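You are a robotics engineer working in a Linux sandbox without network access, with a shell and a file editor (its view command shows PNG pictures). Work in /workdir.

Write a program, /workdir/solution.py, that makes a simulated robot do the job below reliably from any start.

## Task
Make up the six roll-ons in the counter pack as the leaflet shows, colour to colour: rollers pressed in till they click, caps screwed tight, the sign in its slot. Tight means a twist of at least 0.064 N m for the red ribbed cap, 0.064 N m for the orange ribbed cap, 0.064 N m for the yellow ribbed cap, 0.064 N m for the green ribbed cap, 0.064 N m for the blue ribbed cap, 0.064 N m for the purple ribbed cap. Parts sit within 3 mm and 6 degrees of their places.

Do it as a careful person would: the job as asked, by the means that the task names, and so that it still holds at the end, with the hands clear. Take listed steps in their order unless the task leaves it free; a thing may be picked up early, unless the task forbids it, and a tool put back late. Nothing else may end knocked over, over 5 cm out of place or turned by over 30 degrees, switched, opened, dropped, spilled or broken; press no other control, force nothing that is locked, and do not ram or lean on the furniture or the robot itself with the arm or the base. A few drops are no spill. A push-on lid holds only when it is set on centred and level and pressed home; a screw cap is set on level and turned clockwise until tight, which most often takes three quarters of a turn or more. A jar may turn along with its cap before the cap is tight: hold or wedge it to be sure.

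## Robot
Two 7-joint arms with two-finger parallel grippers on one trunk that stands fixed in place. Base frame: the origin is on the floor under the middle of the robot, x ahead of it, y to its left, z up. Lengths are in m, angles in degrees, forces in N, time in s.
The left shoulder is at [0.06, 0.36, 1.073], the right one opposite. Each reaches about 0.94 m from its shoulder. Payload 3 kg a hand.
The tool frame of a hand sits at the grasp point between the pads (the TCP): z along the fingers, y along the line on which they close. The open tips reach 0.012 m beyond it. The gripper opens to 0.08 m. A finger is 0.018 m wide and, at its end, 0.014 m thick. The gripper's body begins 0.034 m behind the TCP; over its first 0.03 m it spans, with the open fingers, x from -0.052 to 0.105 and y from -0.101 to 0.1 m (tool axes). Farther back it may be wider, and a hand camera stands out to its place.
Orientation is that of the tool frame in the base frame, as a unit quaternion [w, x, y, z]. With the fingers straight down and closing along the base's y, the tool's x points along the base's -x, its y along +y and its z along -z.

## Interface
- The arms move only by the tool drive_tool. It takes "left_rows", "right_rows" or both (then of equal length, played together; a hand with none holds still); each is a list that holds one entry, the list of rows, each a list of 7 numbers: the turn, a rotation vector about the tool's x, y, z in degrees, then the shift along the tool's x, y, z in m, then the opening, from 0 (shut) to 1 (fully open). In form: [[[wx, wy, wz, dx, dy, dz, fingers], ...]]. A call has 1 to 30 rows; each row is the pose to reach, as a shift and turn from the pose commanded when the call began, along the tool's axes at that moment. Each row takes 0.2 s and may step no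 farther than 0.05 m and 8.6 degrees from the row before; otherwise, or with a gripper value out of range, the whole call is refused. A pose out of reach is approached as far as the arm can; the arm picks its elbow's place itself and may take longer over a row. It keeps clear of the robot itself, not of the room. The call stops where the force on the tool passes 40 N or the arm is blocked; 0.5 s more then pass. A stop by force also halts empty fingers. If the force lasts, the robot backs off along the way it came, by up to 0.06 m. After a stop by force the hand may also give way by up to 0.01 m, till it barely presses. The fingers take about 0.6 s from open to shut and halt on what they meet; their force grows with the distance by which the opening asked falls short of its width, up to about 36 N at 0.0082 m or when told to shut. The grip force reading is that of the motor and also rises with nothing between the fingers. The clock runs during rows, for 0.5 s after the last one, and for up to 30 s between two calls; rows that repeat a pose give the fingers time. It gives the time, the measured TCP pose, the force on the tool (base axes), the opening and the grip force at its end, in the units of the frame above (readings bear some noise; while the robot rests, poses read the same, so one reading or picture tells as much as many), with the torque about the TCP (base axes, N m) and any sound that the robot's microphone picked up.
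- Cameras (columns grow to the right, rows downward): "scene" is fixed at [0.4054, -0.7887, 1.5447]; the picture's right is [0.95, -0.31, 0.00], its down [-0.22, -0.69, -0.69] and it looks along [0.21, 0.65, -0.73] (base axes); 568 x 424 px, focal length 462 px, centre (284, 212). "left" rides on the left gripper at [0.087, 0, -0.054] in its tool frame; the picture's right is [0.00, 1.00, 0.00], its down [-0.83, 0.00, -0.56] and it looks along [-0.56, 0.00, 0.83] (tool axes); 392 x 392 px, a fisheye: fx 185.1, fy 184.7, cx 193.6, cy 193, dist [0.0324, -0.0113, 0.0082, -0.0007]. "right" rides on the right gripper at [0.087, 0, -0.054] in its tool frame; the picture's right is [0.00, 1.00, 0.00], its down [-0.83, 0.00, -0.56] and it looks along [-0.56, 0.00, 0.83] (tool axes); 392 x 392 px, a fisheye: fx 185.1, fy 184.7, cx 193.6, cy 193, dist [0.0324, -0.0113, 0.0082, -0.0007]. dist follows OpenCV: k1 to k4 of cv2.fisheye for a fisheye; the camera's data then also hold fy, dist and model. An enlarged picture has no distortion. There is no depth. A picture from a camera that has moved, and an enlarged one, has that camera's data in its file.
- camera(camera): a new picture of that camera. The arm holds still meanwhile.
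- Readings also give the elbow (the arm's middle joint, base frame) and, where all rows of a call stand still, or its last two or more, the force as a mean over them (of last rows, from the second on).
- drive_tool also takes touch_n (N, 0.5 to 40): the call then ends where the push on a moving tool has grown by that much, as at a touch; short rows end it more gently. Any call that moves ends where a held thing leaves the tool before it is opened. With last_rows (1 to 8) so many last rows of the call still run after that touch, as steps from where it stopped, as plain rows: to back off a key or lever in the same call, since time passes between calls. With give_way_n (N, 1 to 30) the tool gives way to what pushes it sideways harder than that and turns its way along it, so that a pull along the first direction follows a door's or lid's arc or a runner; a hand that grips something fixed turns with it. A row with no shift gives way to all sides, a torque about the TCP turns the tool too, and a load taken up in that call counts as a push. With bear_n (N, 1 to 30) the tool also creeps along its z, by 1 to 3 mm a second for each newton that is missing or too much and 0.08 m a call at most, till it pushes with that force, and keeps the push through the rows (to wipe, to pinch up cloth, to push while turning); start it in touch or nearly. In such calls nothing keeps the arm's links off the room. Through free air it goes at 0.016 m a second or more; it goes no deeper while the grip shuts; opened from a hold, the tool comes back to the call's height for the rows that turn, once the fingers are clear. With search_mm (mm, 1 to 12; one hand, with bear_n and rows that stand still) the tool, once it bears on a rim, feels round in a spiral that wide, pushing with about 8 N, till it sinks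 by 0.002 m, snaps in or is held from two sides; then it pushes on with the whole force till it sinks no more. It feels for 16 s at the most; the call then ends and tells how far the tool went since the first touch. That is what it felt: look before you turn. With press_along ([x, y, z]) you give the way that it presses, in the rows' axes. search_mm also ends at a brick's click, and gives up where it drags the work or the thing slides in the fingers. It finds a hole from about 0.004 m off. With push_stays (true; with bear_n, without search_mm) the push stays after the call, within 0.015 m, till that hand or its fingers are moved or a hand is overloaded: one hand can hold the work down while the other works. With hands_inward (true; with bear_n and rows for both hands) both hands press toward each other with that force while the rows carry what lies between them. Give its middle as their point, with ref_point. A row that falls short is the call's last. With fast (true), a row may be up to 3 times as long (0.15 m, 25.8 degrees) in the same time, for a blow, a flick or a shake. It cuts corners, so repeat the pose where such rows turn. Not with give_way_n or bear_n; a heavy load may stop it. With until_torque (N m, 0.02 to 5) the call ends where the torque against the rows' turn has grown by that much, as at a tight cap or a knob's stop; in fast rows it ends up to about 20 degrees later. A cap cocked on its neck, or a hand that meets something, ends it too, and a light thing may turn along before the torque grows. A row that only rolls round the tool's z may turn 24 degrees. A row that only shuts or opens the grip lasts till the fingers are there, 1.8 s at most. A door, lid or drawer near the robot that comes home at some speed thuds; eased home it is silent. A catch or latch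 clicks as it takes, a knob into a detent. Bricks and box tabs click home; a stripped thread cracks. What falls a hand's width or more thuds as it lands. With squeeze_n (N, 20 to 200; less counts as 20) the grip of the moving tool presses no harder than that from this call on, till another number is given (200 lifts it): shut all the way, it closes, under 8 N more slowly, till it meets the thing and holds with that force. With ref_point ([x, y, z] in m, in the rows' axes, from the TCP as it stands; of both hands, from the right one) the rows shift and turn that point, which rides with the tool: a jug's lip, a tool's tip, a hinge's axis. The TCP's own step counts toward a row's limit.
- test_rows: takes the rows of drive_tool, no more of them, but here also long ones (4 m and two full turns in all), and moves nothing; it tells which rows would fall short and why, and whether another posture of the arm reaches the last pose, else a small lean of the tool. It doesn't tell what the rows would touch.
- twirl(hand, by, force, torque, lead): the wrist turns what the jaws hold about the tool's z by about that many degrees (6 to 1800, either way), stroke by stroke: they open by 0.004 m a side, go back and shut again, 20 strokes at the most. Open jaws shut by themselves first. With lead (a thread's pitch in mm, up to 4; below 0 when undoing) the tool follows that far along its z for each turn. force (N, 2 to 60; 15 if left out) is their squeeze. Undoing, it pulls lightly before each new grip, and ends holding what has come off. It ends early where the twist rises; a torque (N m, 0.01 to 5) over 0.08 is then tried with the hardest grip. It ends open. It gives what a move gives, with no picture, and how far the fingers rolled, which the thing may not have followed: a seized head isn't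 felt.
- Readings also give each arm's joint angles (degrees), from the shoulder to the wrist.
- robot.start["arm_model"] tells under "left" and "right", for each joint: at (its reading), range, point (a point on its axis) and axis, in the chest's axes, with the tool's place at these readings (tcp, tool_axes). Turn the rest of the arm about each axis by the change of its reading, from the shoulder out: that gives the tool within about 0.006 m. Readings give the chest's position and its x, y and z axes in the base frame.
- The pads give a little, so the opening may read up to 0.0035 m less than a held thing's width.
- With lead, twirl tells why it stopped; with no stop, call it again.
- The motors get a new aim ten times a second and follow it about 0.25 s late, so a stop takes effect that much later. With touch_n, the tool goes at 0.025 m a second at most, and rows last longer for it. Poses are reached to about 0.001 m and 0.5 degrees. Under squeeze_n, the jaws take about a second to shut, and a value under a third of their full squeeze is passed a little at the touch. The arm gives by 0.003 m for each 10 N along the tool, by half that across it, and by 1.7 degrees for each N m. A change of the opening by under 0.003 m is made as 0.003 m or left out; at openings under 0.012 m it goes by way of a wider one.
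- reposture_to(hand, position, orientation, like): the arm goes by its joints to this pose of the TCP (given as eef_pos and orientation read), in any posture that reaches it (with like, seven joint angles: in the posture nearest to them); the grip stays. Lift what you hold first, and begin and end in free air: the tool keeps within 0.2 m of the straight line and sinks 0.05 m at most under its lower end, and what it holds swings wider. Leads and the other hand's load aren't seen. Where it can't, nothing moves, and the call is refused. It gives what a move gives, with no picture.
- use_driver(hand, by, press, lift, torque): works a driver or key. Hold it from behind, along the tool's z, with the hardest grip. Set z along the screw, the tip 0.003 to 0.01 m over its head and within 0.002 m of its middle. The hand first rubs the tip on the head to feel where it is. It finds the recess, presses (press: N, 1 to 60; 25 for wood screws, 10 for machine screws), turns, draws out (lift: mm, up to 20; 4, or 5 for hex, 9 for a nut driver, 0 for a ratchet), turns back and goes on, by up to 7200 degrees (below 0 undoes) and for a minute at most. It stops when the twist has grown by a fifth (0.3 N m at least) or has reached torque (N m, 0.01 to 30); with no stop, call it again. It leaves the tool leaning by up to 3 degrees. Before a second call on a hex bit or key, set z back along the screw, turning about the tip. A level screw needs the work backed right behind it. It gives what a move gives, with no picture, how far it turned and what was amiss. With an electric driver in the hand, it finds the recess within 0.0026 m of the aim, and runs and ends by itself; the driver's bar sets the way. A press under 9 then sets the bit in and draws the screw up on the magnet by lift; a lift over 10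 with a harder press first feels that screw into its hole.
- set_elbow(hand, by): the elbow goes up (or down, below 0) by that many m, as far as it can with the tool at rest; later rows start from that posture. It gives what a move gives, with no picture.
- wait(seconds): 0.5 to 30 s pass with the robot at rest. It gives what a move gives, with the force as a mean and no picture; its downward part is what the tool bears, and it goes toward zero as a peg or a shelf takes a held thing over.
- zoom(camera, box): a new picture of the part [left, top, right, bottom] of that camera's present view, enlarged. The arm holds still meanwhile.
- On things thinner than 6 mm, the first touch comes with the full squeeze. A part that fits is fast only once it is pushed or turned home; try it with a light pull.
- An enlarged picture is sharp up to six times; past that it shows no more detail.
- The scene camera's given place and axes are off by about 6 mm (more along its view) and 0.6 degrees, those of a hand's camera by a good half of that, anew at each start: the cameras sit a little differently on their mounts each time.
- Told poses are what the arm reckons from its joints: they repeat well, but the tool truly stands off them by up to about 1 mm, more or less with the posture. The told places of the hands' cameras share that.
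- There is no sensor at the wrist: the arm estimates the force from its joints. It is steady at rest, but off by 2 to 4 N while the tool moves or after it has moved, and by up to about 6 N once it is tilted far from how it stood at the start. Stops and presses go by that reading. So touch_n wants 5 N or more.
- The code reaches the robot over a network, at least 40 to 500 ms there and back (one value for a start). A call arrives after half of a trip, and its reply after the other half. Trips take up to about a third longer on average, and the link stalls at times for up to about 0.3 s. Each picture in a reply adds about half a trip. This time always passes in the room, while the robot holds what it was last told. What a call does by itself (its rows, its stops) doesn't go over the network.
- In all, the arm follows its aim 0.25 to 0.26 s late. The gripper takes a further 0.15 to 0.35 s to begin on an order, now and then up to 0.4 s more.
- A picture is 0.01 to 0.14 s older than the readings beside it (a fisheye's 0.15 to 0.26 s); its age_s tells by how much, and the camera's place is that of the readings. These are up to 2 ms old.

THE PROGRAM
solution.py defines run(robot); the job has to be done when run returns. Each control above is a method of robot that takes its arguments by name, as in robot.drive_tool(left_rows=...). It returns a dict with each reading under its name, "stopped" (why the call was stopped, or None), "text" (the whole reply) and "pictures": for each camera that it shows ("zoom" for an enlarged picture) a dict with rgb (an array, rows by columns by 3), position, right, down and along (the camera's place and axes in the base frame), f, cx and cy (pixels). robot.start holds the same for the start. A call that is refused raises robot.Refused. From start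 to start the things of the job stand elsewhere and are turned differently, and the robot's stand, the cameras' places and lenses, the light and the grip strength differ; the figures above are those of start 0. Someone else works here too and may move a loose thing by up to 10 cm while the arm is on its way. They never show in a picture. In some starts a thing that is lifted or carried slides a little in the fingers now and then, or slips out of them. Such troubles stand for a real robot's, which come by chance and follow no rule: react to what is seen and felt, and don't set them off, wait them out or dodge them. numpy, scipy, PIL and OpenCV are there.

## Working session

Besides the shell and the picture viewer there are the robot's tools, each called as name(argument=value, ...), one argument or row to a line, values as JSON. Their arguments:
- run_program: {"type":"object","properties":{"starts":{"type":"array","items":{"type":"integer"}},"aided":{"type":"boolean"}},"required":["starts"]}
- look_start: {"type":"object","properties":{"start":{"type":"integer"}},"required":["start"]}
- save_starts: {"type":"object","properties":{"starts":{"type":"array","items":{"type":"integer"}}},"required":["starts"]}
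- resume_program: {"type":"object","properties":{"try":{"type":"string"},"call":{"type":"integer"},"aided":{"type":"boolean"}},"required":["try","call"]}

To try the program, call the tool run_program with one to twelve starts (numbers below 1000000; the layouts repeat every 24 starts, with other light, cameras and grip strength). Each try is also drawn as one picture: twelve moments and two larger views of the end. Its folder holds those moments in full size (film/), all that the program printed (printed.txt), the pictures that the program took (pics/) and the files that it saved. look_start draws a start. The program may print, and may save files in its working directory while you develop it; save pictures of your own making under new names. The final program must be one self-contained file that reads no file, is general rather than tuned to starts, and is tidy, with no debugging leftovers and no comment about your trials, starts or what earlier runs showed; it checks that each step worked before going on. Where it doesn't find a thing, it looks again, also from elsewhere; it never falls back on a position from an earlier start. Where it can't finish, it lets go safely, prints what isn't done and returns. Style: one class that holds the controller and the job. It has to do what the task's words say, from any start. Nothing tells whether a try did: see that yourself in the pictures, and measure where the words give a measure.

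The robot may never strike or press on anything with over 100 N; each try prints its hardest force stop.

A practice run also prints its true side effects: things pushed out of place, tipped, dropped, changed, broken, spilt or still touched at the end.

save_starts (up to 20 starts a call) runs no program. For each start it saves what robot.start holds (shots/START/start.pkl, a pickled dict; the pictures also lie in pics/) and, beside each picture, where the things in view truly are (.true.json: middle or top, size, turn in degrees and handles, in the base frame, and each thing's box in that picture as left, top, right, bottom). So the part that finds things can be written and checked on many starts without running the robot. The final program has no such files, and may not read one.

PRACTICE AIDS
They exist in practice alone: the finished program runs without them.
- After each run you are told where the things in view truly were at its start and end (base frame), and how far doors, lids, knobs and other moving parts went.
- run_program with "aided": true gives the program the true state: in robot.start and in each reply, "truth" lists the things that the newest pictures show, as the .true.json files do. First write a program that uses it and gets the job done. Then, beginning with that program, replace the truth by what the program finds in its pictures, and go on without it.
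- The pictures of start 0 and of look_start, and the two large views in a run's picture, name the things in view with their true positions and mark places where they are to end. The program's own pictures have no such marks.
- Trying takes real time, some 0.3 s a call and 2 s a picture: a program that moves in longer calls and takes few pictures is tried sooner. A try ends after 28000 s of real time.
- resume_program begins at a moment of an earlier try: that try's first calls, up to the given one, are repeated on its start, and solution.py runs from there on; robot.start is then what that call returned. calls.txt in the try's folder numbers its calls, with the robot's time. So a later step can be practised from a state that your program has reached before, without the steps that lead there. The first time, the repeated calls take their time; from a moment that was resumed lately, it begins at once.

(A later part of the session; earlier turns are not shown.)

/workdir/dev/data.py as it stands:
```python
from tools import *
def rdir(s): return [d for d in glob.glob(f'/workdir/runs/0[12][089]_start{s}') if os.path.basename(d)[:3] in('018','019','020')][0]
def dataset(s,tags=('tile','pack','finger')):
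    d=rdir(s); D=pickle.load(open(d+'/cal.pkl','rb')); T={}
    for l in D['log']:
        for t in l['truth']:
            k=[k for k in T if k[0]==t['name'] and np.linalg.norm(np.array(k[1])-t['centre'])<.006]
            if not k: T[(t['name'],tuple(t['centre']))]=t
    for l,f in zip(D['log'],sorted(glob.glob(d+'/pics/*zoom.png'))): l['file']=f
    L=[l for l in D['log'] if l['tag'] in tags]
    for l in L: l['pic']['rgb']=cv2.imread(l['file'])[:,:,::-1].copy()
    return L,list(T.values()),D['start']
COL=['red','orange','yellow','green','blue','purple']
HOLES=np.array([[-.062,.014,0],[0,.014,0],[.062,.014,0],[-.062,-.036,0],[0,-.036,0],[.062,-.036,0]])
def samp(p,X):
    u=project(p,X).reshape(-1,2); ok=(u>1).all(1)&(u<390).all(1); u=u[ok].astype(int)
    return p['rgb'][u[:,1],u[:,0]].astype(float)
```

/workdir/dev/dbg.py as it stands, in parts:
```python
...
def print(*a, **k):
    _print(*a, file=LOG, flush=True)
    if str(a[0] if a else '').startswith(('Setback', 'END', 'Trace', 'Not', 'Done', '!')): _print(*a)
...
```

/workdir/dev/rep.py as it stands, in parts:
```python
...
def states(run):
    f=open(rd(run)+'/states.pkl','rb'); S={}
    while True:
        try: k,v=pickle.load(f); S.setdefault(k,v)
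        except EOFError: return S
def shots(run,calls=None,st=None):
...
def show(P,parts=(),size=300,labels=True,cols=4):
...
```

```bash
cd /workdir; sed -n 360,700p src/4_job.py; cat dev/dbg.py; cat dev/rep.py; cat dev/m2.py
```

```text
        return min(holes, key=lambda hole: placed(self.room.pack, HOLES[hole])[1], default=0)

    def set_down(self, hand):
        """Leaves the held part in the open, so that it can be taken in a better way."""
        held, room, options = self.held[hand], self.room, []
        hole = self.hole_for(held)
        self.take_turn(hand)
        for pose in islice(resting_places(hand, held, hole, self.aim[hand].place, room), 100):
            grasp = best_grasp(at_rest(in_room(pose, held), room), hole, room, fetch=False)
            options.append((grasp.merit if grasp else -99, pose))
            if options[-1][0] > 0.5:
                break
        if not options:
            raise RuntimeError(f"there is no room to set the {held.kind} down")
        pose = max(options, key=lambda option: option[0])[1]
        self.travel(hand, shifted(pose, 0.012 * UP), linger=4)
        self.touch(hand, pose, 6)
        self.release(hand)
        room.parts.append(at_rest(in_room(pose, held), room))
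        self.rise(hand, pose.place[2] + 0.04)

    def put_sign_back(self):
        home = self.held["left"].home
        self.travel("left", at_least(home, 0.9))
        self.arrive("left", shifted(home, -0.025 * home.axes[:, 2]))
        self.touch("left", home)
        self.release("left", 6 * MM)
        self.rise("left", home.place[2] + 0.04)

    def free_hands(self):
        """Sets down what the hands hold and parks them."""
        for hand in sorted(SIDE, key=lambda hand: self.held[hand] is None):
            self.go(hand, self.aim[hand], linger=4)
            if self.held[hand]:
                self.put_sign_back() if self.held[hand].kind == "sign" else self.set_down(hand)
            self.park(hand)

    def drag(self, hold, shift, thickness):
        """Grips a loose thing where it is that thick and draws it along."""
        hand = hold.hand
        self.take_turn(hand)
        self.travel(hand, shifted(hold.pose, 0.045 * UP), hold.width, linger=4)
        if self.touch(hand, hold.pose, 8) > 4 * MM:
            raise RuntimeError("the fingers met something beside their hold")
        self.close_on(hand, Record(kind="hold"), thickness / MM - 4, thickness / MM + 3)
        try:
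            self.go(hand, shifted(self.aim[hand], shift), 4 * MM, linger=4)
        finally:
            self.release(hand)
        self.rise(hand, hold.pose.place[2] + 0.045)

    def wipe(self, hold, shift):
        """Presses the fingertips on a loose thing's top and draws it along."""
        hand = hold.hand
        self.take_turn(hand)
        self.travel(hand, hold.pose, hold.width, linger=4)
        if self.touch(hand, shifted(hold.pose, -0.013 * UP)) < MM:
            raise RuntimeError("the fingertips met nothing")
        self.bear(hand, 14, 5, [shifted(self.aim[hand], share * shift) for share in np.linspace(0, 1, 25)])
        self.rise(hand, self.aim[hand].place[2] + 0.03)

    def slide_tray(self, side, shift):
        hold = tray_hold(self.room, side, shift)
        if hold is None:
            raise RuntimeError("there is no hold on the tray")
        self.tray_homes.setdefault(side, self.room.trays[side].place)
        self.drag(hold, shift, 2 * FITTINGS[side][0][1])
        self.survey()

    def return_trays(self):
        for side, home in self.tray_homes.items():
            for _ in range(3):
                if np.linalg.norm(home - self.room.trays[side].place) > 0.02:
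                    self.slide_tray(side, home - self.room.trays[side].place)

    def bring_pack_near(self):
        """Slides the pack to where the hands work well on it; once it is in use, only if they must."""
        for _ in range(3):
            pack = self.room.pack
            farthest = reach("left", placed(pack, np.vstack([HOLES, SLOT]))).max()
            is_free_to_turn = crowding(self.room, placed(pack, HOLES)) < 0.008
            if self.done and is_free_to_turn and farthest < UPRIGHT_REACH:
                return
            shift = pack_shift(self.room)
            hold = pack_hold(self.room, shift)
            is_handy = is_free_to_turn and farthest < EASY_REACH + 0.008
            if hold is None or np.linalg.norm(shift) < (0.035 if is_handy else MM):
                return
            self.drag(hold, shift, 2 * SHAPES["bottle"].radius) if self.done else self.wipe(hold, shift)
            self.room.pack = level_pose(*(pack.place + shift)[:2], pack.yaw, PACK_TOP)
            self.room.pack = self.seek_pack(hold.hand)

    # The job

    def put_in(self, hand, hole):
        """Sets the held part into or onto its place in the pack."""
        held = self.held[hand]
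        for _ in range(3):
            axes = self.hover(hand, lambda: setting(hand, held, hole, self.room)).axes
            goal = carrying(held, axes, seated(self.room.pack, held.kind, hole).centre + PROUD[held.kind] * UP)
            self.arrive(hand, shifted(goal, (ENTRY[held.kind] + 5 * MM) * UP))
            try:
                if self.lower_in(hand, goal, ENTRY[held.kind]):
                    self.release(hand)
                    self.rise(hand, goal.place[2] + 0.03)
                    return
            finally:
                if not self.held[hand]:  # Also if it slipped out down there: pressing, or the next survey, tells.
                    self.done.append((held.kind, hole))
        raise RuntimeError(f"the {held.kind} does not go in")

    def lower_in(self, hand, goal, entry):
        """Lowers the held part by touch, feeling round if it meets a rim. Returns whether it is in."""
        spare = 8 * MM
        deepest = shifted(goal, -spare * UP)
        if self.touch(hand, deepest) > spare + entry / 2:
            self.bear(hand, 10, 2, search_mm=4, press_along=(-UP @ goal.axes).tolist())
            self.touch(hand, shifted(self.aim[hand], (deepest.place[2] - self.aim[hand].place[2]) * UP))
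        return 2 * MM - spare < self.pose(hand).place[2] - goal.place[2] < entry / 2

    def over_hole(self, hand, hole, height):
        """The upright pose of the hand over a hole, at the yaw that it has."""
        return Record(place=placed(self.room.pack, HOLES[hole]) * (1 - UP) + height * UP,
                      axes=tool_axes(attitude(hand, self.aim[hand])[1]))

    def feel_top(self, hand, kind, hole):
        """Brings the shut fingertips down on a plug or a cap. Returns how far it stands proud of its seat."""
        goal = self.over_hole(hand, hole, TOP[kind] + FINGERTIP)
        self.arrive(hand, shifted(goal, 0.015 * UP))
        self.grip(hand, 0)
        self.touch(hand, shifted(goal, -6 * MM * UP), 6)
        proud = self.pose(hand).place[2] - goal.place[2]
        if proud < -3 * MM:
            self.forget(kind, hole)
            raise RuntimeError(f"the {kind} is gone from the {COLOURS[hole]} bottle")
        return proud

    def press_plug(self, hand, hole):
        """Presses a plug in till it clicks, or is felt to be home already."""
        self.feel_top(hand, "plug", hole)
        for force in (25, 30):
            if "snap" in self.bear(hand, force, 10):
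                return
        if self.feel_top(hand, "plug", hole) > 1.6 * MM:
            raise RuntimeError(f"the plug does not click into the {COLOURS[hole]} bottle")

    def twist_cap(self, hand, hole, force, proud):
        """One stroke on a cap. The press keeps the bottle from turning along, up to a twist that grows with it."""
        start = self.over_hole(hand, hole, SEAT["cap"] + TWIST_GRIP + proud)
        start.axes = tool_axes(easy_yaw(hand, start) + STROKE / 2)
        self.width[hand] = 0.037
        self.go(hand, Record(place=self.aim[hand].place, axes=start.axes))
        self.arrive(hand, start, 0.01)
        cap = Record(kind="cap", colour=hole, centre=TWIST_GRIP * UP, axis=-UP)
        self.close_on(hand, cap, *OPENINGS["cap"]["direct"])
        start = self.aim[hand]
        try:
            self.bear(hand, force, 7, [Record(place=start.place, axes=start.axes @ turn("z", angle))
                                       for angle in np.linspace(0, STROKE, 23)])
        finally:
            self.release(hand, 8 * MM)

    def screw_cap(self, hand, hole):
        """Runs a cap down, and gives it a hard last stroke once it is felt to be on its seat."""
        for proud in (6 * MM, 4 * MM, 2 * MM):
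            self.twist_cap(hand, hole, 12, proud)
        for _ in range(4):
            self.rise(hand, TOP["cap"] + FINGERTIP + 0.015)
            proud = self.feel_top(hand, "cap", hole)
            self.rise(hand, TOP["cap"] + FINGERTIP + 0.015)
            self.twist_cap(hand, hole, 30 if proud < 1.2 * MM else 15, max(proud, 0))
            if proud < 1.2 * MM:
                return
        raise RuntimeError(f"the {COLOURS[hole]} cap does not run down")

    def secure(self, kind, hole):
        spot = placed(self.room.pack, HOLES[hole])
        hands = [hand for hand in SIDE if reach(hand, spot) < EASY_REACH + 0.012]
        hand = min(hands or ["left"], key=lambda hand: np.linalg.norm(self.aim[hand].place - spot))
        self.take_turn(hand)
        self.hover(hand, lambda: self.over_hole(hand, hole, TOP[kind]))
        (self.press_plug if kind == "plug" else self.screw_cap)(hand, hole)
        self.fast.append((kind, hole))
        self.rise(hand, TOP[kind] + 0.04)

    def make_room(self, parts, merit):
        """Moves a neighbour or a tray, if that gives a grasp with a better merit."""
        room, options = self.room, []
        for part in parts:
            hole = self.hole_for(part)
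            for other in room.parts:
                if other is not part and part_distance(other, part.centre) < 0.04:
                    rest = Record(**{**vars(room), "parts": [one for one in room.parts if one is not other]})
                    after = best_grasp(part, hole, rest)
                    for fetch in [grasp for hand in SIDE for grasp in grasps(hand, other, room, ["fetch"])[:1]]:
                        options += [(min(after.merit, fetch.merit), fetch, None)] if after else []
            index = [other is part for other in room.parts].index(True)
            for side, tray in room.trays.items():
                if box_distance(local(tray, part.centre)[:2], TRAY_HALF) < 0.12:
                    for shift in tray_shifts(room, side):
                        slid = after_slide(room, side, shift)
                        after = best_grasp(slid.parts[index], hole, slid)
                        options += [(after.merit - 1, side, shift)] if after else []
        gain, thing, shift = max(options, key=lambda option: option[0], default=(-np.inf, None, None))
        if gain <= merit + 0.5:
            return False
        if shift is not None:
            self.slide_tray(thing, shift)
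            return True
        other = self.inspect(thing)
        fetch = grasps(thing.hand, other, self.room, ["fetch"])
        if fetch:
            self.pick(fetch[0])
            self.set_down(thing.hand)
        return True

    def advance(self, kind):
        """Puts in the handiest part of a kind, or makes one handier."""
        parts = sorted((part for part in self.room.parts if part.kind == kind), key=lambda part: part.centre[0])
        if not parts:
            raise RuntimeError(f"a {kind} was not found")
        grasp = None
        for fetch, part in product((False, True), parts):
            option = best_grasp(part, self.hole_for(part), self.room, fetch)
            if option and (grasp is None or option.merit > grasp.merit):
                grasp = option
            if grasp and grasp.merit > -1:
                break
        if (grasp is None or grasp.merit < -2.5) and self.make_room(parts, grasp.merit if grasp else -99):
            return
        if grasp is None:
            raise RuntimeError(f"there is no way to grasp a {kind}")
        part = self.inspect(grasp)
        grasp = best_grasp(part, self.hole_for(part), self.room)
        if grasp is None:
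            return
        way = self.pick(grasp)
        if way == "fetch":
            self.set_down(grasp.hand)
        else:
            self.put_in(self.hand_over(grasp.hand) if way == "hand over" else grasp.hand, self.hole_for(part))

    def take_sign(self):
        if self.room.sign is None:
            raise RuntimeError("the sign was not found")
        if sign_grasp(self.room) is None:
            for shift in tray_shifts(self.room, "left"):
                if sign_grasp(after_slide(self.room, "left", shift)):
                    self.slide_tray("left", shift)
                    return
        room, shots = self.room, []
        self.take_turn("left")
        along, facing = room.sign.axes.T[:2]
        views = [view for view in viewpoints("left", room.sign.place, (0.3,), (45, 60), obstacles(room))
                 if abs(view.back @ facing) > 0.5]
        for view in max(permutations(views, 2), key=lambda pair: (pair[0].back - pair[1].back) @ along, default=[]):
            self.travel("left", view.pose, FULL_OPENING, linger=8)
            shots.append(self.look("left", room.sign.place, 0.1))
        room.sign, quality = fit_sign(room.sign, shots, SIGN_PLAY)
        held = sign_grasp(room)
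        if quality < 0.5 or held is None:
            raise RuntimeError("the sign is not where it can be taken")
        back = -held.home.axes[:, 2]
        self.travel("left", shifted(held.home, 0.04 * back), 0.016)
        self.arrive("left", shifted(held.home, 0.035 * back))
        if self.touch("left", held.home) > 4 * MM:
            raise RuntimeError("the fingers met the sign's edge")
        self.close_on("left", held, 0.7, 5)
        self.go("left", shifted(held.home, 0.03 * back), 5 * MM)
        room.sign = None

    def slot_sign(self):
        """Feels for the slot with one corner, draws that to the slot's end, levels the sign and lowers it."""
        held = self.held["left"]

        def pose(along, across, depth, slant):
            return sign_setting(held, self.room.pack, along * MM, across * MM, depth * MM, slant)

        def enters(across, overlap):
            self.arrive("left", pose(-5, across, -5, SIGN_SLANT))
            if self.touch("left", pose(-5, across, 9, SIGN_SLANT), 5) > 4 * MM:
                return False
            self.go("left", pose(overlap, across, 9, SIGN_SLANT), 2 * MM)
            for slant in (8, 5, 2.5, 0):
                self.touch("left", pose(overlap, across, 9, slant))
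            return self.touch("left", pose(overlap - 0.5, across, 24, 0)) < 7 * MM

        for overlap in (2, 4):
            for across in (0, 0.7, -0.7, 1.4, -1.4):
                self.hover("left", lambda: pose(0, 0, -20, 0))
                if enters(across, overlap):
                    self.release("left", 6 * MM)
                    self.sign_in, self.room.sign = True, slotted_sign(self.room.pack)
                    self.rise("left", 0.92)
                    return
        raise RuntimeError("the sign does not go in")

    def advance_job(self):
        """Does the next step. Returns False if there is none."""
        loose = [entry for entry in self.done if entry[0] != "bottle" and entry not in self.fast]
        missing = [kind for kind in SHAPES for hole in range(6) if (kind, hole) not in self.done]
        if self.sign_in:
            return False
        if self.held["left"]:
            self.slot_sign()
        else:
            self.bring_pack_near()
            self.secure(*loose[0]) if loose else self.advance(missing[0]) if missing else self.take_sign()
        return True

    def undone(self):
        finished = [entry for entry in self.done if entry[0] == "bottle"] + self.fast
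        parts = [f"{COLOURS[hole]} {kind}" for kind in SHAPES for hole in range(6) if (kind, hole) not in finished]
        return parts + ["sign"] * (not self.sign_in or self.room.sign is None)

    def run(self):
        while self.steps_left > 0:
            try:
                self.free_hands()
                self.survey()
                while self.steps_left > 0 and self.advance_job():
                    self.steps_left -= 1
                if self.sign_in:
                    self.survey()
                    self.return_trays()
                break
            except (RuntimeError, self.robot.Refused) as setback:
                print(f"Setback: {setback}.")
                self.steps_left -= 4
        for _ in range(3):
            try:
                self.free_hands()
                break
            except (RuntimeError, self.robot.Refused) as setback:
                print(f"Setback: {setback}.")
        print(f"Not done: {', '.join(self.undone())}." if self.undone() else "Done.")


def run(robot):
    Job(robot).run()


# ---- debugging harness (aided runs only) ----
import pickle, time, base64, traceback
np.set_printoptions(precision=1, suppress=True, linewidth=200)
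_print = print; LOG = open('log.txt', 'w')
def print(*a, **k):
    _print(*a, file=LOG, flush=True)
    if str(a[0] if a else '').startswith(('Setback', 'END', 'Trace', 'Not', 'Done', '!')): _print(*a)
MAX_SETBACKS = 4
class Spy:
    def __init__(s, robot): s.r, s.n, s.truth, s.start, s.Refused, s.t = robot, N0, robot.start.get('truth') or [], dict(robot.start), robot.Refused, 0
    def __getattr__(s, name):
        def f(**k):
            r = getattr(s.r, name)(**k); s.n += 1; s.t = r.get('t', s.t); s.last = r
            if r.get('truth') is not None: s.truth = r['truth']
            extra = [l for l in r['text'].split('\n') if not any(l.startswith(w) for w in ('left_', 'right_', 'chest', 't:')) and 'stops so far' not in l and 'joints allow' not in l] if name != 'zoom' else []
            if extra and (VERB or 'touch_n' not in k): print(f'   [{s.n}]', ' | '.join(extra)[:260])
            return r
        return f
def brief(a):
    if isinstance(a, Record):
        if hasattr(a, 'way'): return f'{a.hand} {a.way} m{a.merit:.1f} {a.part.kind}{a.part.colour} {a.part.centre*1e3} yaw{attitude(a.hand,a.pose)[1]-easy_yaw(a.hand,a.pose):.0f} lean{np.degrees(np.linalg.norm(attitude(a.hand,a.pose)[0])):.0f}'
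        return ''
    if isinstance(a, np.ndarray): return str(a * 1e3)
    return str(a) if isinstance(a, (str, int, float)) else ''
class Dbg(Job):
    def err(s, p):
        T = [t for t in s.robot.truth if p.kind in t['name'] and (p.colour is None or COLOURS[p.colour] in t['name'])]
        if not T: return None, 'no truth'
        t = min(T, key=lambda t: np.linalg.norm(p.centre - t['centre'])); e = (np.array(t['centre']) - p.centre) * 1e3
        if p.kind == 'plug' and np.linalg.norm(e) > 15: return None, 'no truth'
        return e, f"tilt {t['tilt']} (est {np.degrees(np.arccos(np.clip(p.axis[2], -1, 1))):.0f})"
    def pack_err(s):
        T = [t for t in s.robot.truth if 'pack' in t['name']]
        return f"pack err {(T[0]['centre'] - s.room.pack.place)[:2] * 1e3} {wrapped(T[0]['yaw'] - s.room.pack.yaw):.1f}" if T else ''
    def look(s, hand, point, half):
        p = super().look(hand, point, half)
        open('shots.pkl', 'ab').write(pickle.dumps((s.robot.n, {k: v for k, v in vars(p).items() if k not in ('rgb', 'labels', 'gaps')}, s.mount[hand], s.white[hand], s.robot.truth))); return p
    def survey(s):
        super().survey(); r = s.room
        print('  survey', s.pack_err(), 'sign', r.sign is not None, ' '.join(f'{p.kind[0]}{p.colour if p.colour is not None else ""}:{p.quality*100:.0f}' for p in r.parts), 'mount', s.mount['left'] * 1e3, s.mount['right'] * 1e3)
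    def sight_pack(s, hand, above):
        old = s.room.pack
        try: return super().sight_pack(hand, above)
        finally:
            o = f'  sight {s.pack_err()} moved {(s.room.pack.place - old.place)[:2] * 1e3} {s.room.pack.yaw-old.yaw:.1f}'
            if s.held[hand] and s.held[hand].kind != 'sign':
                e, t = s.err(in_room(s.pose(hand), s.held[hand])); o += f' HELD {s.held[hand].kind} {None if e is None else e @ s.pose(hand).axes} {t}'
                if e is not None and np.linalg.norm(e) > 4: o = '!' + o
            if s.held[hand] and s.held[hand].kind == 'sign':
                T = [t for t in s.robot.truth if 'sign' in t['name']]
                if T: o += f" HELD sign {(T[0]['centre'] - placed(s.pose(hand), s.held[hand].place)) @ s.pose(hand).axes * 1e3} tilt {T[0]['tilt']}"
            print(o)
    def inspect(s, g):
        p = super().inspect(g); print(f'  INSP {p.kind} q{p.quality:.2f} vote {p.vote:.2f} err', *s.err(p)); return p
    def touch(s, hand, goal, force=7):
        d = super().touch(hand, goal, force); print(f'  touch [{s.robot.n}] short {d*1e3:.1f} z {s.pose(hand).place[2]*1e3:.1f} F{np.array(s.readings[hand+"_force"])}'); return d
    def bear(s, hand, force, still, poses=(), **o):
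        r = super().bear(hand, force, still, poses, **o); print(f'  bear [{s.robot.n}] {force} {"search" if "search_mm" in o else ""} at {s.pose(hand).place*1e3} F{np.array(s.readings[hand+"_force"])} op {s.opening(hand)*1e3:.1f}'); return r
    def close_on(s, hand, held, a, b):
        super().close_on(hand, held, a, b); print(f'  grip {s.opening(hand)*1e3:.1f} F{np.array(s.readings[hand+"_force"])}')
    def clings(s, hand, held, gap):
        r = super().clings(hand, held, gap); e = s.err(in_room(s.pose(hand), held))[0]; y = None if e is None else round((e @ s.pose(hand).axes)[1], 1)
        print(('!' if not r and (y and abs(y) > .8 * gap / MM) else '') + f'  clings [{s.robot.n}] {r} true y {y}'); return r
    def free_hands(s):
        s.setbacks = getattr(s, 'setbacks', -1) + 1
        if s.setbacks > MAX_SETBACKS: raise Exception('too many setbacks')
        super().free_hands()
    def advance(s, kind):
        s.idle = getattr(s, 'idle', 0) + 1 if getattr(s, 'ndone', -1) == len(s.done) else 0; s.ndone = len(s.done)
        if s.idle > 6: raise Exception('no progress')
        super().advance(kind)
    def checkpoint(s):
        st = {k: v for k, v in vars(s).items() if k not in ('robot', 'lens', 'readings')}
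        st['lens'] = {h: {**{k: s.lens[h][k] for k in ('f', 'cx', 'cy')}, 'rgb': [0] * 392} for h in SIDE}
        st['readings'] = {k: v for k, v in s.readings.items() if k not in ('pictures', 'truth')}
        open('states.pkl', 'ab').write(pickle.dumps((s.robot.n, st)))
def logged(name, save):
    inner = getattr(Dbg, name)
    def f(s, *a, **k):
        if save: s.checkpoint()
        print(f'{"*" if save else ""}[{s.robot.n} t{s.robot.t:.0f} c{time.process_time():.0f} q{s.readings["left_joint angles"][2]:.0f},{s.readings["right_joint angles"][2]:.0f}] {name}', *map(brief, a))
        try: return inner(s, *a, **k)
        except RuntimeError: s.checkpoint(); raise
    setattr(Dbg, name, f)
for name in ('pick', 'hand_over', 'put_in', 'set_down', 'slide_tray', 'make_room', 'advance', 'secure', 'drag', 'wipe', 'take_sign', 'slot_sign', 'survey', 'seek_pack', 'free_hands'):
    if hasattr(Dbg, name): logged(name, name in ('advance', 'secure', 'take_sign', 'slot_sign', 'put_in', 'hand_over', 'free_hands', 'slide_tray'))
_presence = presence
def presence(shots, room, kind, hole):
    v = _presence(shots, room, kind, hole)
    if ((kind, hole) in room.done) != (v > .5) or .12 < v < .75: print(f'  presence {kind}{hole} {v:.2f} done={(kind, hole) in room.done}')
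    return v
def run(robot):
    spy = Spy(robot)
    if STATE:
        job = Dbg.__new__(Dbg); vars(job).update(pickle.loads(base64.b64decode(STATE))); job.robot = spy
    else: job = Dbg(spy)
    try: main(job)
    except Exception as e: print('Trace', e if type(e) is Exception else traceback.format_exc()[-420:])
    print('END', spy.n, 'calls t', spy.t, 'cpu %.0f' % time.process_time(), 'done', len(job.done), 'fast', len(job.fast), 'sign', job.sign_in)
"""offline replay helpers: state(run,call), shots(run,ids)"""
from off import *
import json
def rd(run): return glob.glob(f'/workdir/runs/{run}*')[0]
def states(run):
    f=open(rd(run)+'/states.pkl','rb'); S={}
    while True:
        try: k,v=pickle.load(f); S.setdefault(k,v)
        except EOFError: return S
def shots(run,calls=None,st=None):
    f=open(rd(run)+'/shots.pkl','rb'); L=[]; files=sorted(glob.glob(rd(run)+'/pics/*zoom.png'),key=lambda f:int(f.split('/')[-1].split('_')[0]))
    while True:
        try: L.append(pickle.load(f))
        except EOFError: break
    out=[]
    for (n,d,m,w,T),fn in zip(L,files[-len(L):]):
        if calls is None or n in calls:
            p=Record(**d); p.rgb=cv2.imread(fn)[:,:,::-1].copy(); p.n=n; p.truth=T
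            develop(p,*((m,w) if st is None else (st['mount'][p.hand],st['white'][p.hand]))); out.append(p)
    return out
def show(P,parts=(),size=300,labels=True,cols=4):
    ims=[]
    for p in P:
        a=p.rgb[:,:,::-1].copy()
        for q in parts:
            for u in project(p,outline(q,p.eye) if hasattr(q,'kind') else q)[0]: cv2.circle(a,tuple(map(int,u)),1,(255,0,255),-1)
        cv2.putText(a,str(p.n),(2,14),0,.5,(255,255,0)); ims.append(a)
        if labels: ims.append(PAL[p.labels])
    from sheet import sheet; sheet(ims,cols=min(cols,len(ims)),size=size)
def main(job):
    job.readings.update(job.robot.wait(seconds=0.5))
    if not isinstance(job.tray_homes,dict) or any(isinstance(v,Record) for v in job.tray_homes.values()): job.tray_homes={}
    try:
        while job.advance_job(): job.steps_left-=1
        job.survey(); job.return_trays(); job.free_hands(); print('! undone',job.undone())
    except RuntimeError as e: print('Setback',e); job.run()
```

```bash
cd /workdir; ls runs | tail -15; grep -n "Setback" runs/043_start11/log.txt; tail -60 runs/043_start11/log.txt | cut -c1-220
```

```text
040_start6
041_start6
042_start6
043_start0
043_start1
043_start11
043_start12
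043_start13
043_start14
043_start17
043_start3
043_start5
043_start6
043_start8
043_start9
77:Setback: the fingers met something beside the bottle.
91:Setback: the fingers met something beside the bottle.
105:Setback: the fingers met something beside the bottle.
118:Setback: the fingers met something beside the bottle.
131:Setback: the fingers met something beside the bottle.
  survey pack err [0.2 0.5] 0.3 sign True c0:86 c4:84 c5:78 c3:75 c2:72 c1:70 b3:49 p:58 p:57 p:50 p:50 p:49 p:48 mount [ 0.4 -2.6 -0.  -1.  -0.1 -0.1] [-0.7 -3.6  0.2  0.3 -0.   0.1]
*[372 t803 c120 q-1,53] advance bottle
  INSP bottle q0.64 vote 1.00 err [ 0.8 -0.4  0.1] tilt 90 (est 90)
[378 t844 c123 q-22,-1] pick left fetch m-1.8 bottle3 [514.2 548.4 755.9] yaw-61 lean0
  touch [385] short 17.8 z 780.3 F[ 3.1  0.9 -1.4]
Setback: the fingers met something beside the bottle.
*[385 t858 c123 q-17,-1] free_hands
[389 t866 c123 q-14,-1] survey
! presence bottle3 0.13 done=False
! presence bottle4 0.62 done=True
! presence bottle5 0.60 done=True
! presence cap0 0.23 done=False
! presence cap1 0.22 done=False
! presence cap2 0.22 done=False
  survey pack err [0.3 0.5] 0.3 sign True c0:86 c4:81 c5:76 c3:74 c2:72 c1:69 b3:46 p:58 p:57 p:50 p:49 p:49 p:47 mount [ 0.4 -2.6 -0.  -1.  -0.1 -0.1] [-0.7 -3.6  0.2  0.3 -0.   0.1]
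*[448 t945 c145 q4,23] advance bottle
  INSP bottle q0.69 vote 1.00 err [ 0.4 -0.4 -0.5] tilt 90 (est 93)
[453 t985 c147 q-16,21] pick left fetch m-0.8 bottle3 [514.6 548.4 756.5] yaw-63 lean16
  touch [459] short 16.8 z 778.1 F[ 2.1  0.5 -0.9]
Setback: the fingers met something beside the bottle.
*[459 t999 c147 q-14,21] free_hands
[464 t1010 c147 q-1,21] survey
! presence bottle4 0.63 done=True
! presence bottle5 0.58 done=True
! presence cap0 0.22 done=False
! presence cap1 0.25 done=False
! presence cap2 0.18 done=False
  survey pack err [0.4 0.6] 0.3 sign True c0:86 c4:85 c5:78 c2:77 c3:76 b3:52 c1:71 p:60 p:58 p:51 p:51 p:49 p:47 mount [ 0.4 -2.6 -0.  -1.  -0.1 -0.1] [-0.7 -3.6  0.2  0.3 -0.   0.1]
*[523 t1088 c167 q22,54] advance bottle
  INSP bottle q0.65 vote 1.00 err [ 0.8 -0.3  0.1] tilt 90 (est 90)
[529 t1128 c168 q1,-1] pick left fetch m-0.4 bottle3 [514.2 548.3 755.9] yaw-61 lean12
  touch [535] short 11.9 z 777.3 F[ 2.5 -0.7  0.5]
Setback: the fingers met something beside the bottle.
*[535 t1141 c168 q7,-1] free_hands
[539 t1150 c168 q12,-1] survey
! presence bottle4 0.57 done=True
! presence bottle5 0.55 done=True
! presence cap0 0.25 done=False
! presence cap1 0.22 done=False
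! presence cap2 0.18 done=False
  survey pack err [0.3 0.4] 0.3 sign True c0:87 c4:82 c5:77 c3:76 c2:72 c1:70 b3:48 p:59 p:56 p:49 p:48 p:48 p:44 mount [ 0.4 -2.6 -0.  -1.  -0.1 -0.1] [-0.7 -3.6  0.2  0.3 -0.   0.1]
*[599 t1231 c182 q-1,24] advance bottle
  INSP bottle q0.64 vote 1.00 err [ 0.6 -0.4  0.1] tilt 90 (est 90)
[604 t1262 c184 q-22,20] pick left fetch m-1.3 bottle3 [514.4 548.4 755.9] yaw-63 lean20
  touch [610] short 16.0 z 780.8 F[ 0.8 -0.3 -0.4]
Setback: the fingers met something beside the bottle.
*[610 t1276 c184 q-12,20] free_hands
Trace   ~~~~~~~^^
  File "solution.py", line 1741, in run
    self.free_hands()
    ~~~~~~~~~~~~~~~^^
  File "solution.py", line 1851, in f
    try: return inner(s, *a, **k)
                ~~~~~^^^^^^^^^^^^
  File "solution.py", line 1835, in free_hands
    if s.setbacks > MAX_SETBACKS: raise Exception('too many setbacks')
                                  ^^^^^^^^^^^^^^^^^^^^^^^^^^^^^^^^^^^^
Exception: too many setbacks

END 610 calls t 1275.9 cpu 184 done 5 fast 0 sign False
```

```bash
cd /workdir; grep -n "Setback\|stopped\|survey pack" runs/043_start17/log.txt | cut -c1-330; echo; grep -n "Setback\|stopped" runs/043_start12/log.txt | cut -c1-300
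```

```text
12:  survey pack err [ 0.3 -1.2] -0.2 sign True b1:86 b4:83 b2:75 b5:68 b0:67 b3:59 c1:78 c2:66 p:55 p:54 c4:54 c5:47 c3:47 c0:46 p:41 p:31 mount [ 0.  -4.1 -6.   0.1  0.3  0.4] [ 0.1 -5.9  0.9 -0.3  0.4 -0.4]
15:   [101] stopped in row 26 (left hand): the force on the tool passed its limit at 40 N (the readings are from after the stop); the commanded pose is now the measured one
71:Setback: the plug is not where it was.
81:  survey pack err [ 0.5 -1. ] -0.1 sign True c1:72 c2:56 c4:52 p:51 p:47 c0:46 c3:44 c5:44 p:30 mount [ 0.  -4.1 -6.   0.1  0.3  0.4] [ 0.1 -5.9  0.9 -0.3  0.4 -0.4]
86:Setback: there is no way to grasp a plug.
97:  survey pack err [ 0.4 -0.9] -0.1 sign True c1:77 p:68 c2:63 c4:52 c0:47 c3:46 c5:45 p:40 p:36 p:33 mount [ 0.  -4.1 -6.   0.1  0.3  0.4] [ 0.1 -5.9  0.9 -0.3  0.4 -0.4]
99:Setback: the plug is not where it was.
109:  survey pack err [ 0.3 -0.9] -0.1 sign True c1:82 p:66 c2:62 p:55 c4:52 c0:48 p:48 c5:47 c3:46 p:31 p:31 mount [ 0.  -4.1 -6.   0.1  0.3  0.4] [ 0.1 -5.9  0.9 -0.3  0.4 -0.4]
126:  survey pack err [ 0.6 -1.1] -0.1 sign True c1:76 c2:60 p:59 c4:54 c3:51 p:46 p:43 c5:43 c0:41 p:31 mount [ 0.  -4.1 -6.   0.1  0.3  0.4] [ 0.1 -5.9  0.9 -0.3  0.4 -0.4]

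14:   [101] stopped in row 30 (left hand): the force on the tool passed its limit at 40 N (the readings are from after the stop); the commanded pose is now the measured one
103:Setback: the grip on the plug reads 13.5 mm.
115:Setback: the grip on the plug reads 12.9 mm.
127:Setback: the grip on the plug reads 12.9 mm.
138:Setback: the grip on the plug reads 12.9 mm.
150:Setback: the grip on the plug reads 12.9 mm.
```

```bash
cd /workdir; sed -n 1,22p runs/043_start17/log.txt | cut -c1-260; sed -n 95,106p runs/043_start17/calls.txt | cut -c1-300; echo; sed -n 8,18p runs/043_start12/log.txt | cut -c1-260;  sed -n 95,106p runs/043_start12/calls.txt | cut -c1-300; ls runs/043_start17
```

```text
*[0 t0 c0 q6,4] free_hands
[4 t8 c1 q-15,-14] survey
! presence bottle0 0.24 done=False
! presence bottle1 0.33 done=False
! presence bottle2 0.40 done=False
! presence bottle3 0.20 done=False
! presence bottle4 0.30 done=False
! presence bottle5 0.37 done=False
! presence cap0 0.18 done=False
! presence cap1 0.13 done=False
! presence cap2 0.13 done=False
  survey pack err [ 0.3 -1.2] -0.2 sign True b1:86 b4:83 b2:75 b5:68 b0:67 b3:59 c1:78 c2:66 p:55 p:54 c4:54 c5:47 c3:47 c0:46 p:41 p:31 mount [ 0.  -4.1 -6.   0.1  0.3  0.4] [ 0.1 -5.9  0.9 -0.3  0.4 -0.4]
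[97 t151 c38 q-13,15] wipe  [-160. -120.    0.]
  touch [100] short 5.6 z 781.6 F[ 0.4 -0.2  2.3]
   [101] stopped in row 26 (left hand): the force on the tool passed its limit at 40 N (the readings are from after the stop); the commanded pose is now the measured one
  bear [101] 14  at [664.9 151.  781.7] F[ 0.9  0.7 -0.6] op 72.0
[102 t197 c38 q3,15] seek_pack left
[107 t206 c39 q7,15] wipe  [-50. -30.   0.]
  touch [110] short 5.7 z 781.7 F[ 1.1 -0.1  1.6]
  bear [112] 14  at [619.5 122.7 781.6] F[ 3.  -0.5  3.2] op 71.8
[113 t223 c40 q3,15] seek_pack left
*[119 t232 c41 q6,15] advance bottle
95 146.7 s zoom
96 151.0 s drive_tool
97 151.2 s zoom
98 186.8 s drive_tool
99 188.6 s drive_tool
100 190.4 s drive_tool
101 196.2 s drive_tool
102 197.3 s drive_tool
103 199.4 s drive_tool
104 202.2 s drive_tool
105 202.4 s zoom
106 206.1 s drive_tool

! presence bottle5 0.28 done=False
! presence cap1 0.16 done=False
! presence cap4 0.17 done=False
  survey pack err [0.6 0.8] 0.3 sign True b2:84 b1:83 b4:73 b3:61 b0:61 c3:79 c5:76 c0:76 b5:54 c4:73 c2:70 p:68 c1:67 p:66 p:58 p:47 p:46 p:41 mount [-0.5 -1.4 -6.7 -0.3 -0.4  0.3] [ 2.3  3.8 -0.  -0.4  0.1  0.1]
[97 t142 c37 q-10,20] wipe  [-140.  -70.    0.]
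  touch [100] short 5.4 z 781.4 F[-0.7  1.2  0. ]
   [101] stopped in row 30 (left hand): the force on the tool passed its limit at 40 N (the readings are from after the stop); the commanded pose is now the measured one
  bear [101] 14  at [638.8  85.8 781.5] F[1.  0.4 2.5] op 72.0
[102 t190 c37 q10,20] seek_pack left
[107 t198 c38 q17,20] wipe  [-30. -20.   0.]
  touch [110] short 5.5 z 781.5 F[0.7 0.2 3.3]
95 138.1 s zoom
96 142.2 s drive_tool
97 142.3 s zoom
98 178.2 s drive_tool
99 179.8 s drive_tool
100 181.8 s drive_tool
101 188.5 s drive_tool
102 189.5 s drive_tool
103 191.5 s drive_tool
104 194.3 s drive_tool
105 194.4 s zoom
106 198.3 s drive_tool
calls.txt
film
film.png
log.txt
pics
printed.txt
shots.pkl
solution.py
states.pkl
```

```bash
cd /workdir/dev; export OMP_NUM_THREADS=1 OPENBLAS_NUM_THREADS=1; cat off.py | head -40; cat > t50.py <<'E'
from rep import *
S=states('043_start17'); st=S[119]
P=shots('043_start17',range(0,62),st)
print(len(P), st['white'])
Q=[p for p in P if p.hand=='right']
show(Q[0:6]+Q[12:14],size=300,cols=4)
E
python3 t50.py
```

```text
import sys,time,pickle,os
from data import dataset,save,hcat,vcat,ortho
import glob
exec(''.join(open(f).read() for f in sorted(glob.glob('/workdir/src/*.py'))))
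np.set_printoptions(precision=2,suppress=True,linewidth=200)
PAL=np.array([[0,0,255],[0,128,255],[0,255,255],[0,200,0],[255,60,0],[200,0,160],[255,255,255],[0,0,0],[110,110,110],[150,190,150],[255,0,255]],np.uint8)
def mk(l):
    p=l['pic']; U,_,V=np.linalg.svd(np.stack([p['right'],p['down'],p['along']],1)); e=np.array(p['position'])
    return Record(hand=l['hand'],tag=l['tag'],rgb=p['rgb'],told_eye=e,told_axes=U@V,f=p['f'],centre=np.array([p['cx'],p['cy']]),scale=p['f']/((l['at']-e)@p['along']),tool=Record(place=l['pose'][0],axes=l['pose'][1]),width=l['opening'])
def get(s):
    L,T,S=dataset(s); P=[mk(l) for l in L]; C=pickle.load(open(f'/workdir/tmp/cal{s}.pkl','rb'))
    for p in P: develop(p,*C[p.hand][:2])
    return P,T,C
def pic(p): return dict(rgb=p.rgb,position=p.eye,right=p.axes[:,0],down=p.axes[:,1],along=p.axes[:,2],f=p.f,cx=p.centre[0],cy=p.centre[1])
def pmap(f,a):
    from multiprocessing import Pool
    cv2.setNumThreads(1)
    with Pool(2) as p: return p.map(f,a,1)
46 {'left': array([155.5 , 154.17, 157.56]), 'right': array([188.  , 182.81, 181.98])}
```

View /workdir/tmp/a.png

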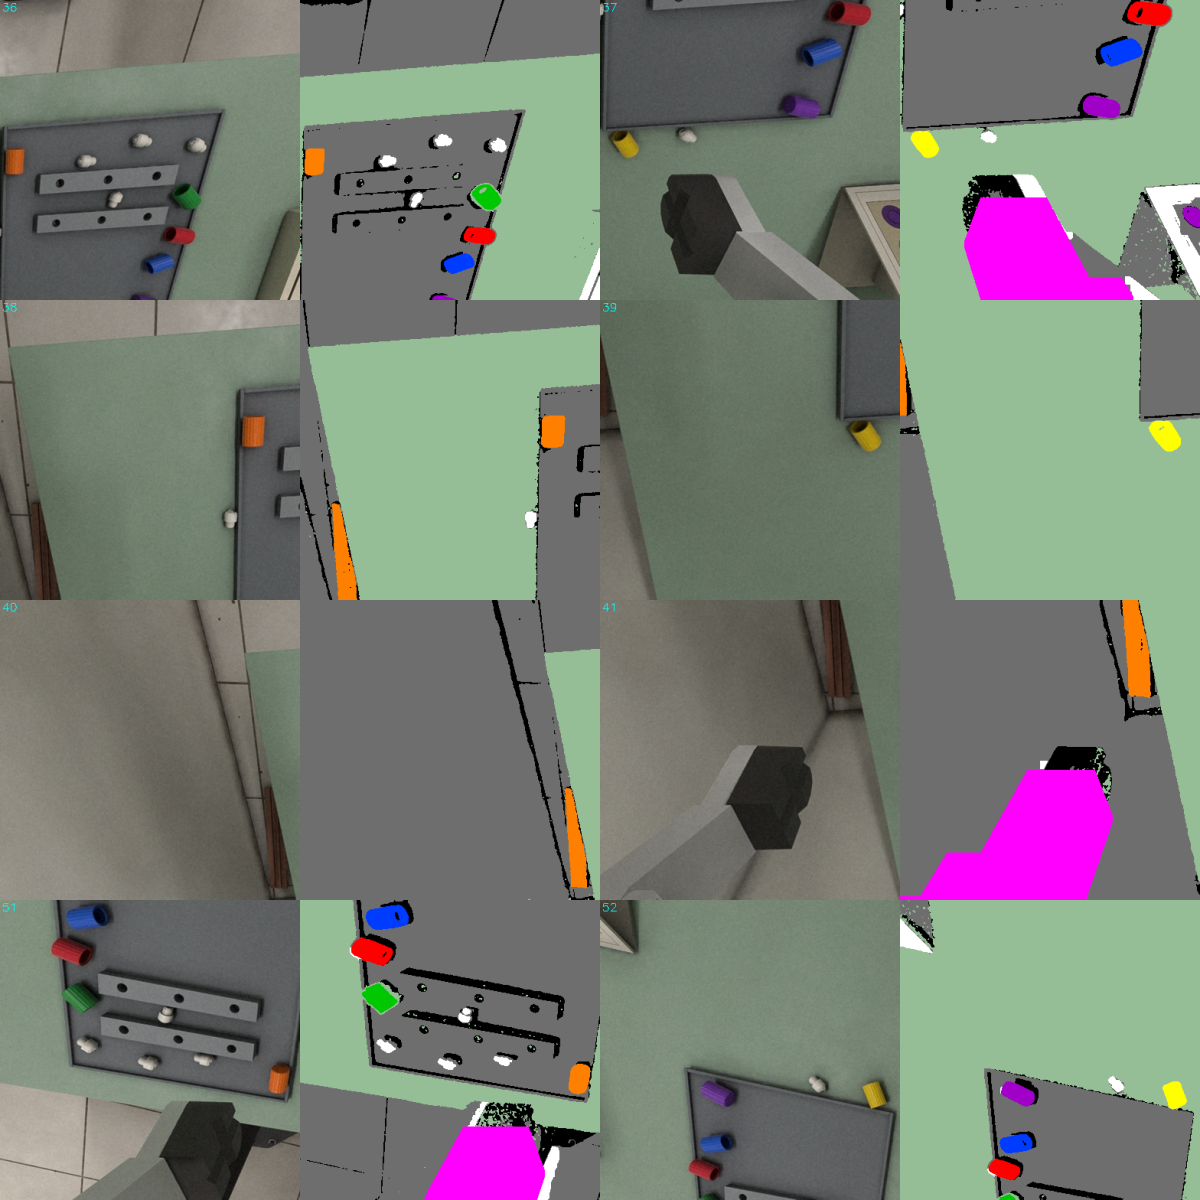

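```bash
cd /workdir/dev; export OMP_NUM_THREADS=1 OPENBLAS_NUM_THREADS=1; grep -h "INSP" ../runs/043_start17/log.txt | cut -c1-100; grep -h "INSP" ../runs/043_start12/log.txt | cut -c1-100; cat > t51.py <<'E'
from rep import *
S=states('043_start17'); st=S[119]
P=shots('043_start17',range(62,98),st)
for p in P: print(p.n,p.hand,p.eye, np.linalg.norm(p.eye-[.825,.27,.77]).round(2))
show([p for p in P if p.hand=='right'],size=300,cols=4,labels=False)
E
python3 t51.py
```

```text
  INSP bottle q0.88 vote 1.00 err [ 0.3 -0.1  0.2] tilt 0 (est 0)
  INSP bottle q0.88 vote 1.00 err [0.1 0.  0. ] tilt 0 (est 0)
  INSP bottle q0.88 vote 1.00 err [ 0.5 -0.2  0. ] tilt 0 (est 0)
  INSP bottle q0.72 vote 1.00 err [ 0.5 -0.5  0. ] tilt 0 (est 0)
  INSP bottle q0.66 vote 1.00 err [ 0.1 -0.1  0. ] tilt 0 (est 0)
  INSP bottle q0.76 vote 1.00 err [ 0.  -0.4  0. ] tilt 0 (est 0)
  INSP plug q0.65 vote 1.00 err None no truth
  INSP plug q0.72 vote 1.00 err None no truth
  INSP plug q0.70 vote 1.00 err None no truth
  INSP bottle q0.85 vote 1.00 err [0.5 0.2 0. ] tilt 0 (est 0)
  INSP bottle q0.77 vote 1.00 err [1.4 0.9 0.1] tilt 90 (est 90)
  INSP bottle q0.57 vote 1.00 err [0.5 0.9 0. ] tilt 0 (est 0)
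  INSP bottle q0.91 vote 1.00 err [0.4 0.9 0. ] tilt 0 (est 0)
  INSP bottle q0.63 vote 1.00 err [0.7 0.1 0. ] tilt 0 (est 0)
  INSP bottle q0.74 vote 1.00 err [0.8 0.8 0. ] tilt 0 (est 0)
  INSP plug q0.70 vote 1.00 err [ 1.7  0.2 -0.2] tilt 90 (est 90)
  INSP plug q0.47 vote 1.00 err [ 0.1 -0.8 -0.2] tilt 90 (est 90)
  INSP plug q0.48 vote 1.00 err [ 0.6 -0.6 -0.2] tilt 90 (est 90)
  INSP plug q0.47 vote 1.00 err [ 1.3 -1.5 -0.2] tilt 90 (est 90)
  INSP plug q0.47 vote 1.00 err [ 0.8 -1.5 -0.2] tilt 90 (est 90)
  INSP plug q0.48 vote 1.00 err [ 0.6 -2.  -0.2] tilt 90 (est 90)
62 right [ 0.79 -0.54  1.14] 0.89
63 right [ 0.79 -0.54  1.14] 0.89
65 right [0.56 0.23 0.92] 0.31
67 right [0.56 0.23 0.92] 0.31
69 right [0.56 0.23 0.92] 0.31
71 right [0.56 0.23 0.92] 0.31
73 right [0.61 0.17 0.89] 0.27
75 right [0.64 0.11 0.89] 0.27
77 right [0.69 0.07 0.89] 0.27
79 right [0.74 0.01 0.92] 0.31
83 left [0.82 0.23 0.94] 0.18
85 left [0.86 0.3  0.91] 0.15
87 left [0.82 0.45 0.92] 0.23
89 left [0.78 0.26 0.94] 0.18
91 left [0.64 0.35 0.89] 0.23
93 left [0.67 0.23 0.91] 0.21
95 left [0.69 0.06 0.89] 0.27
97 left [0.78 0.19 0.94] 0.2
```

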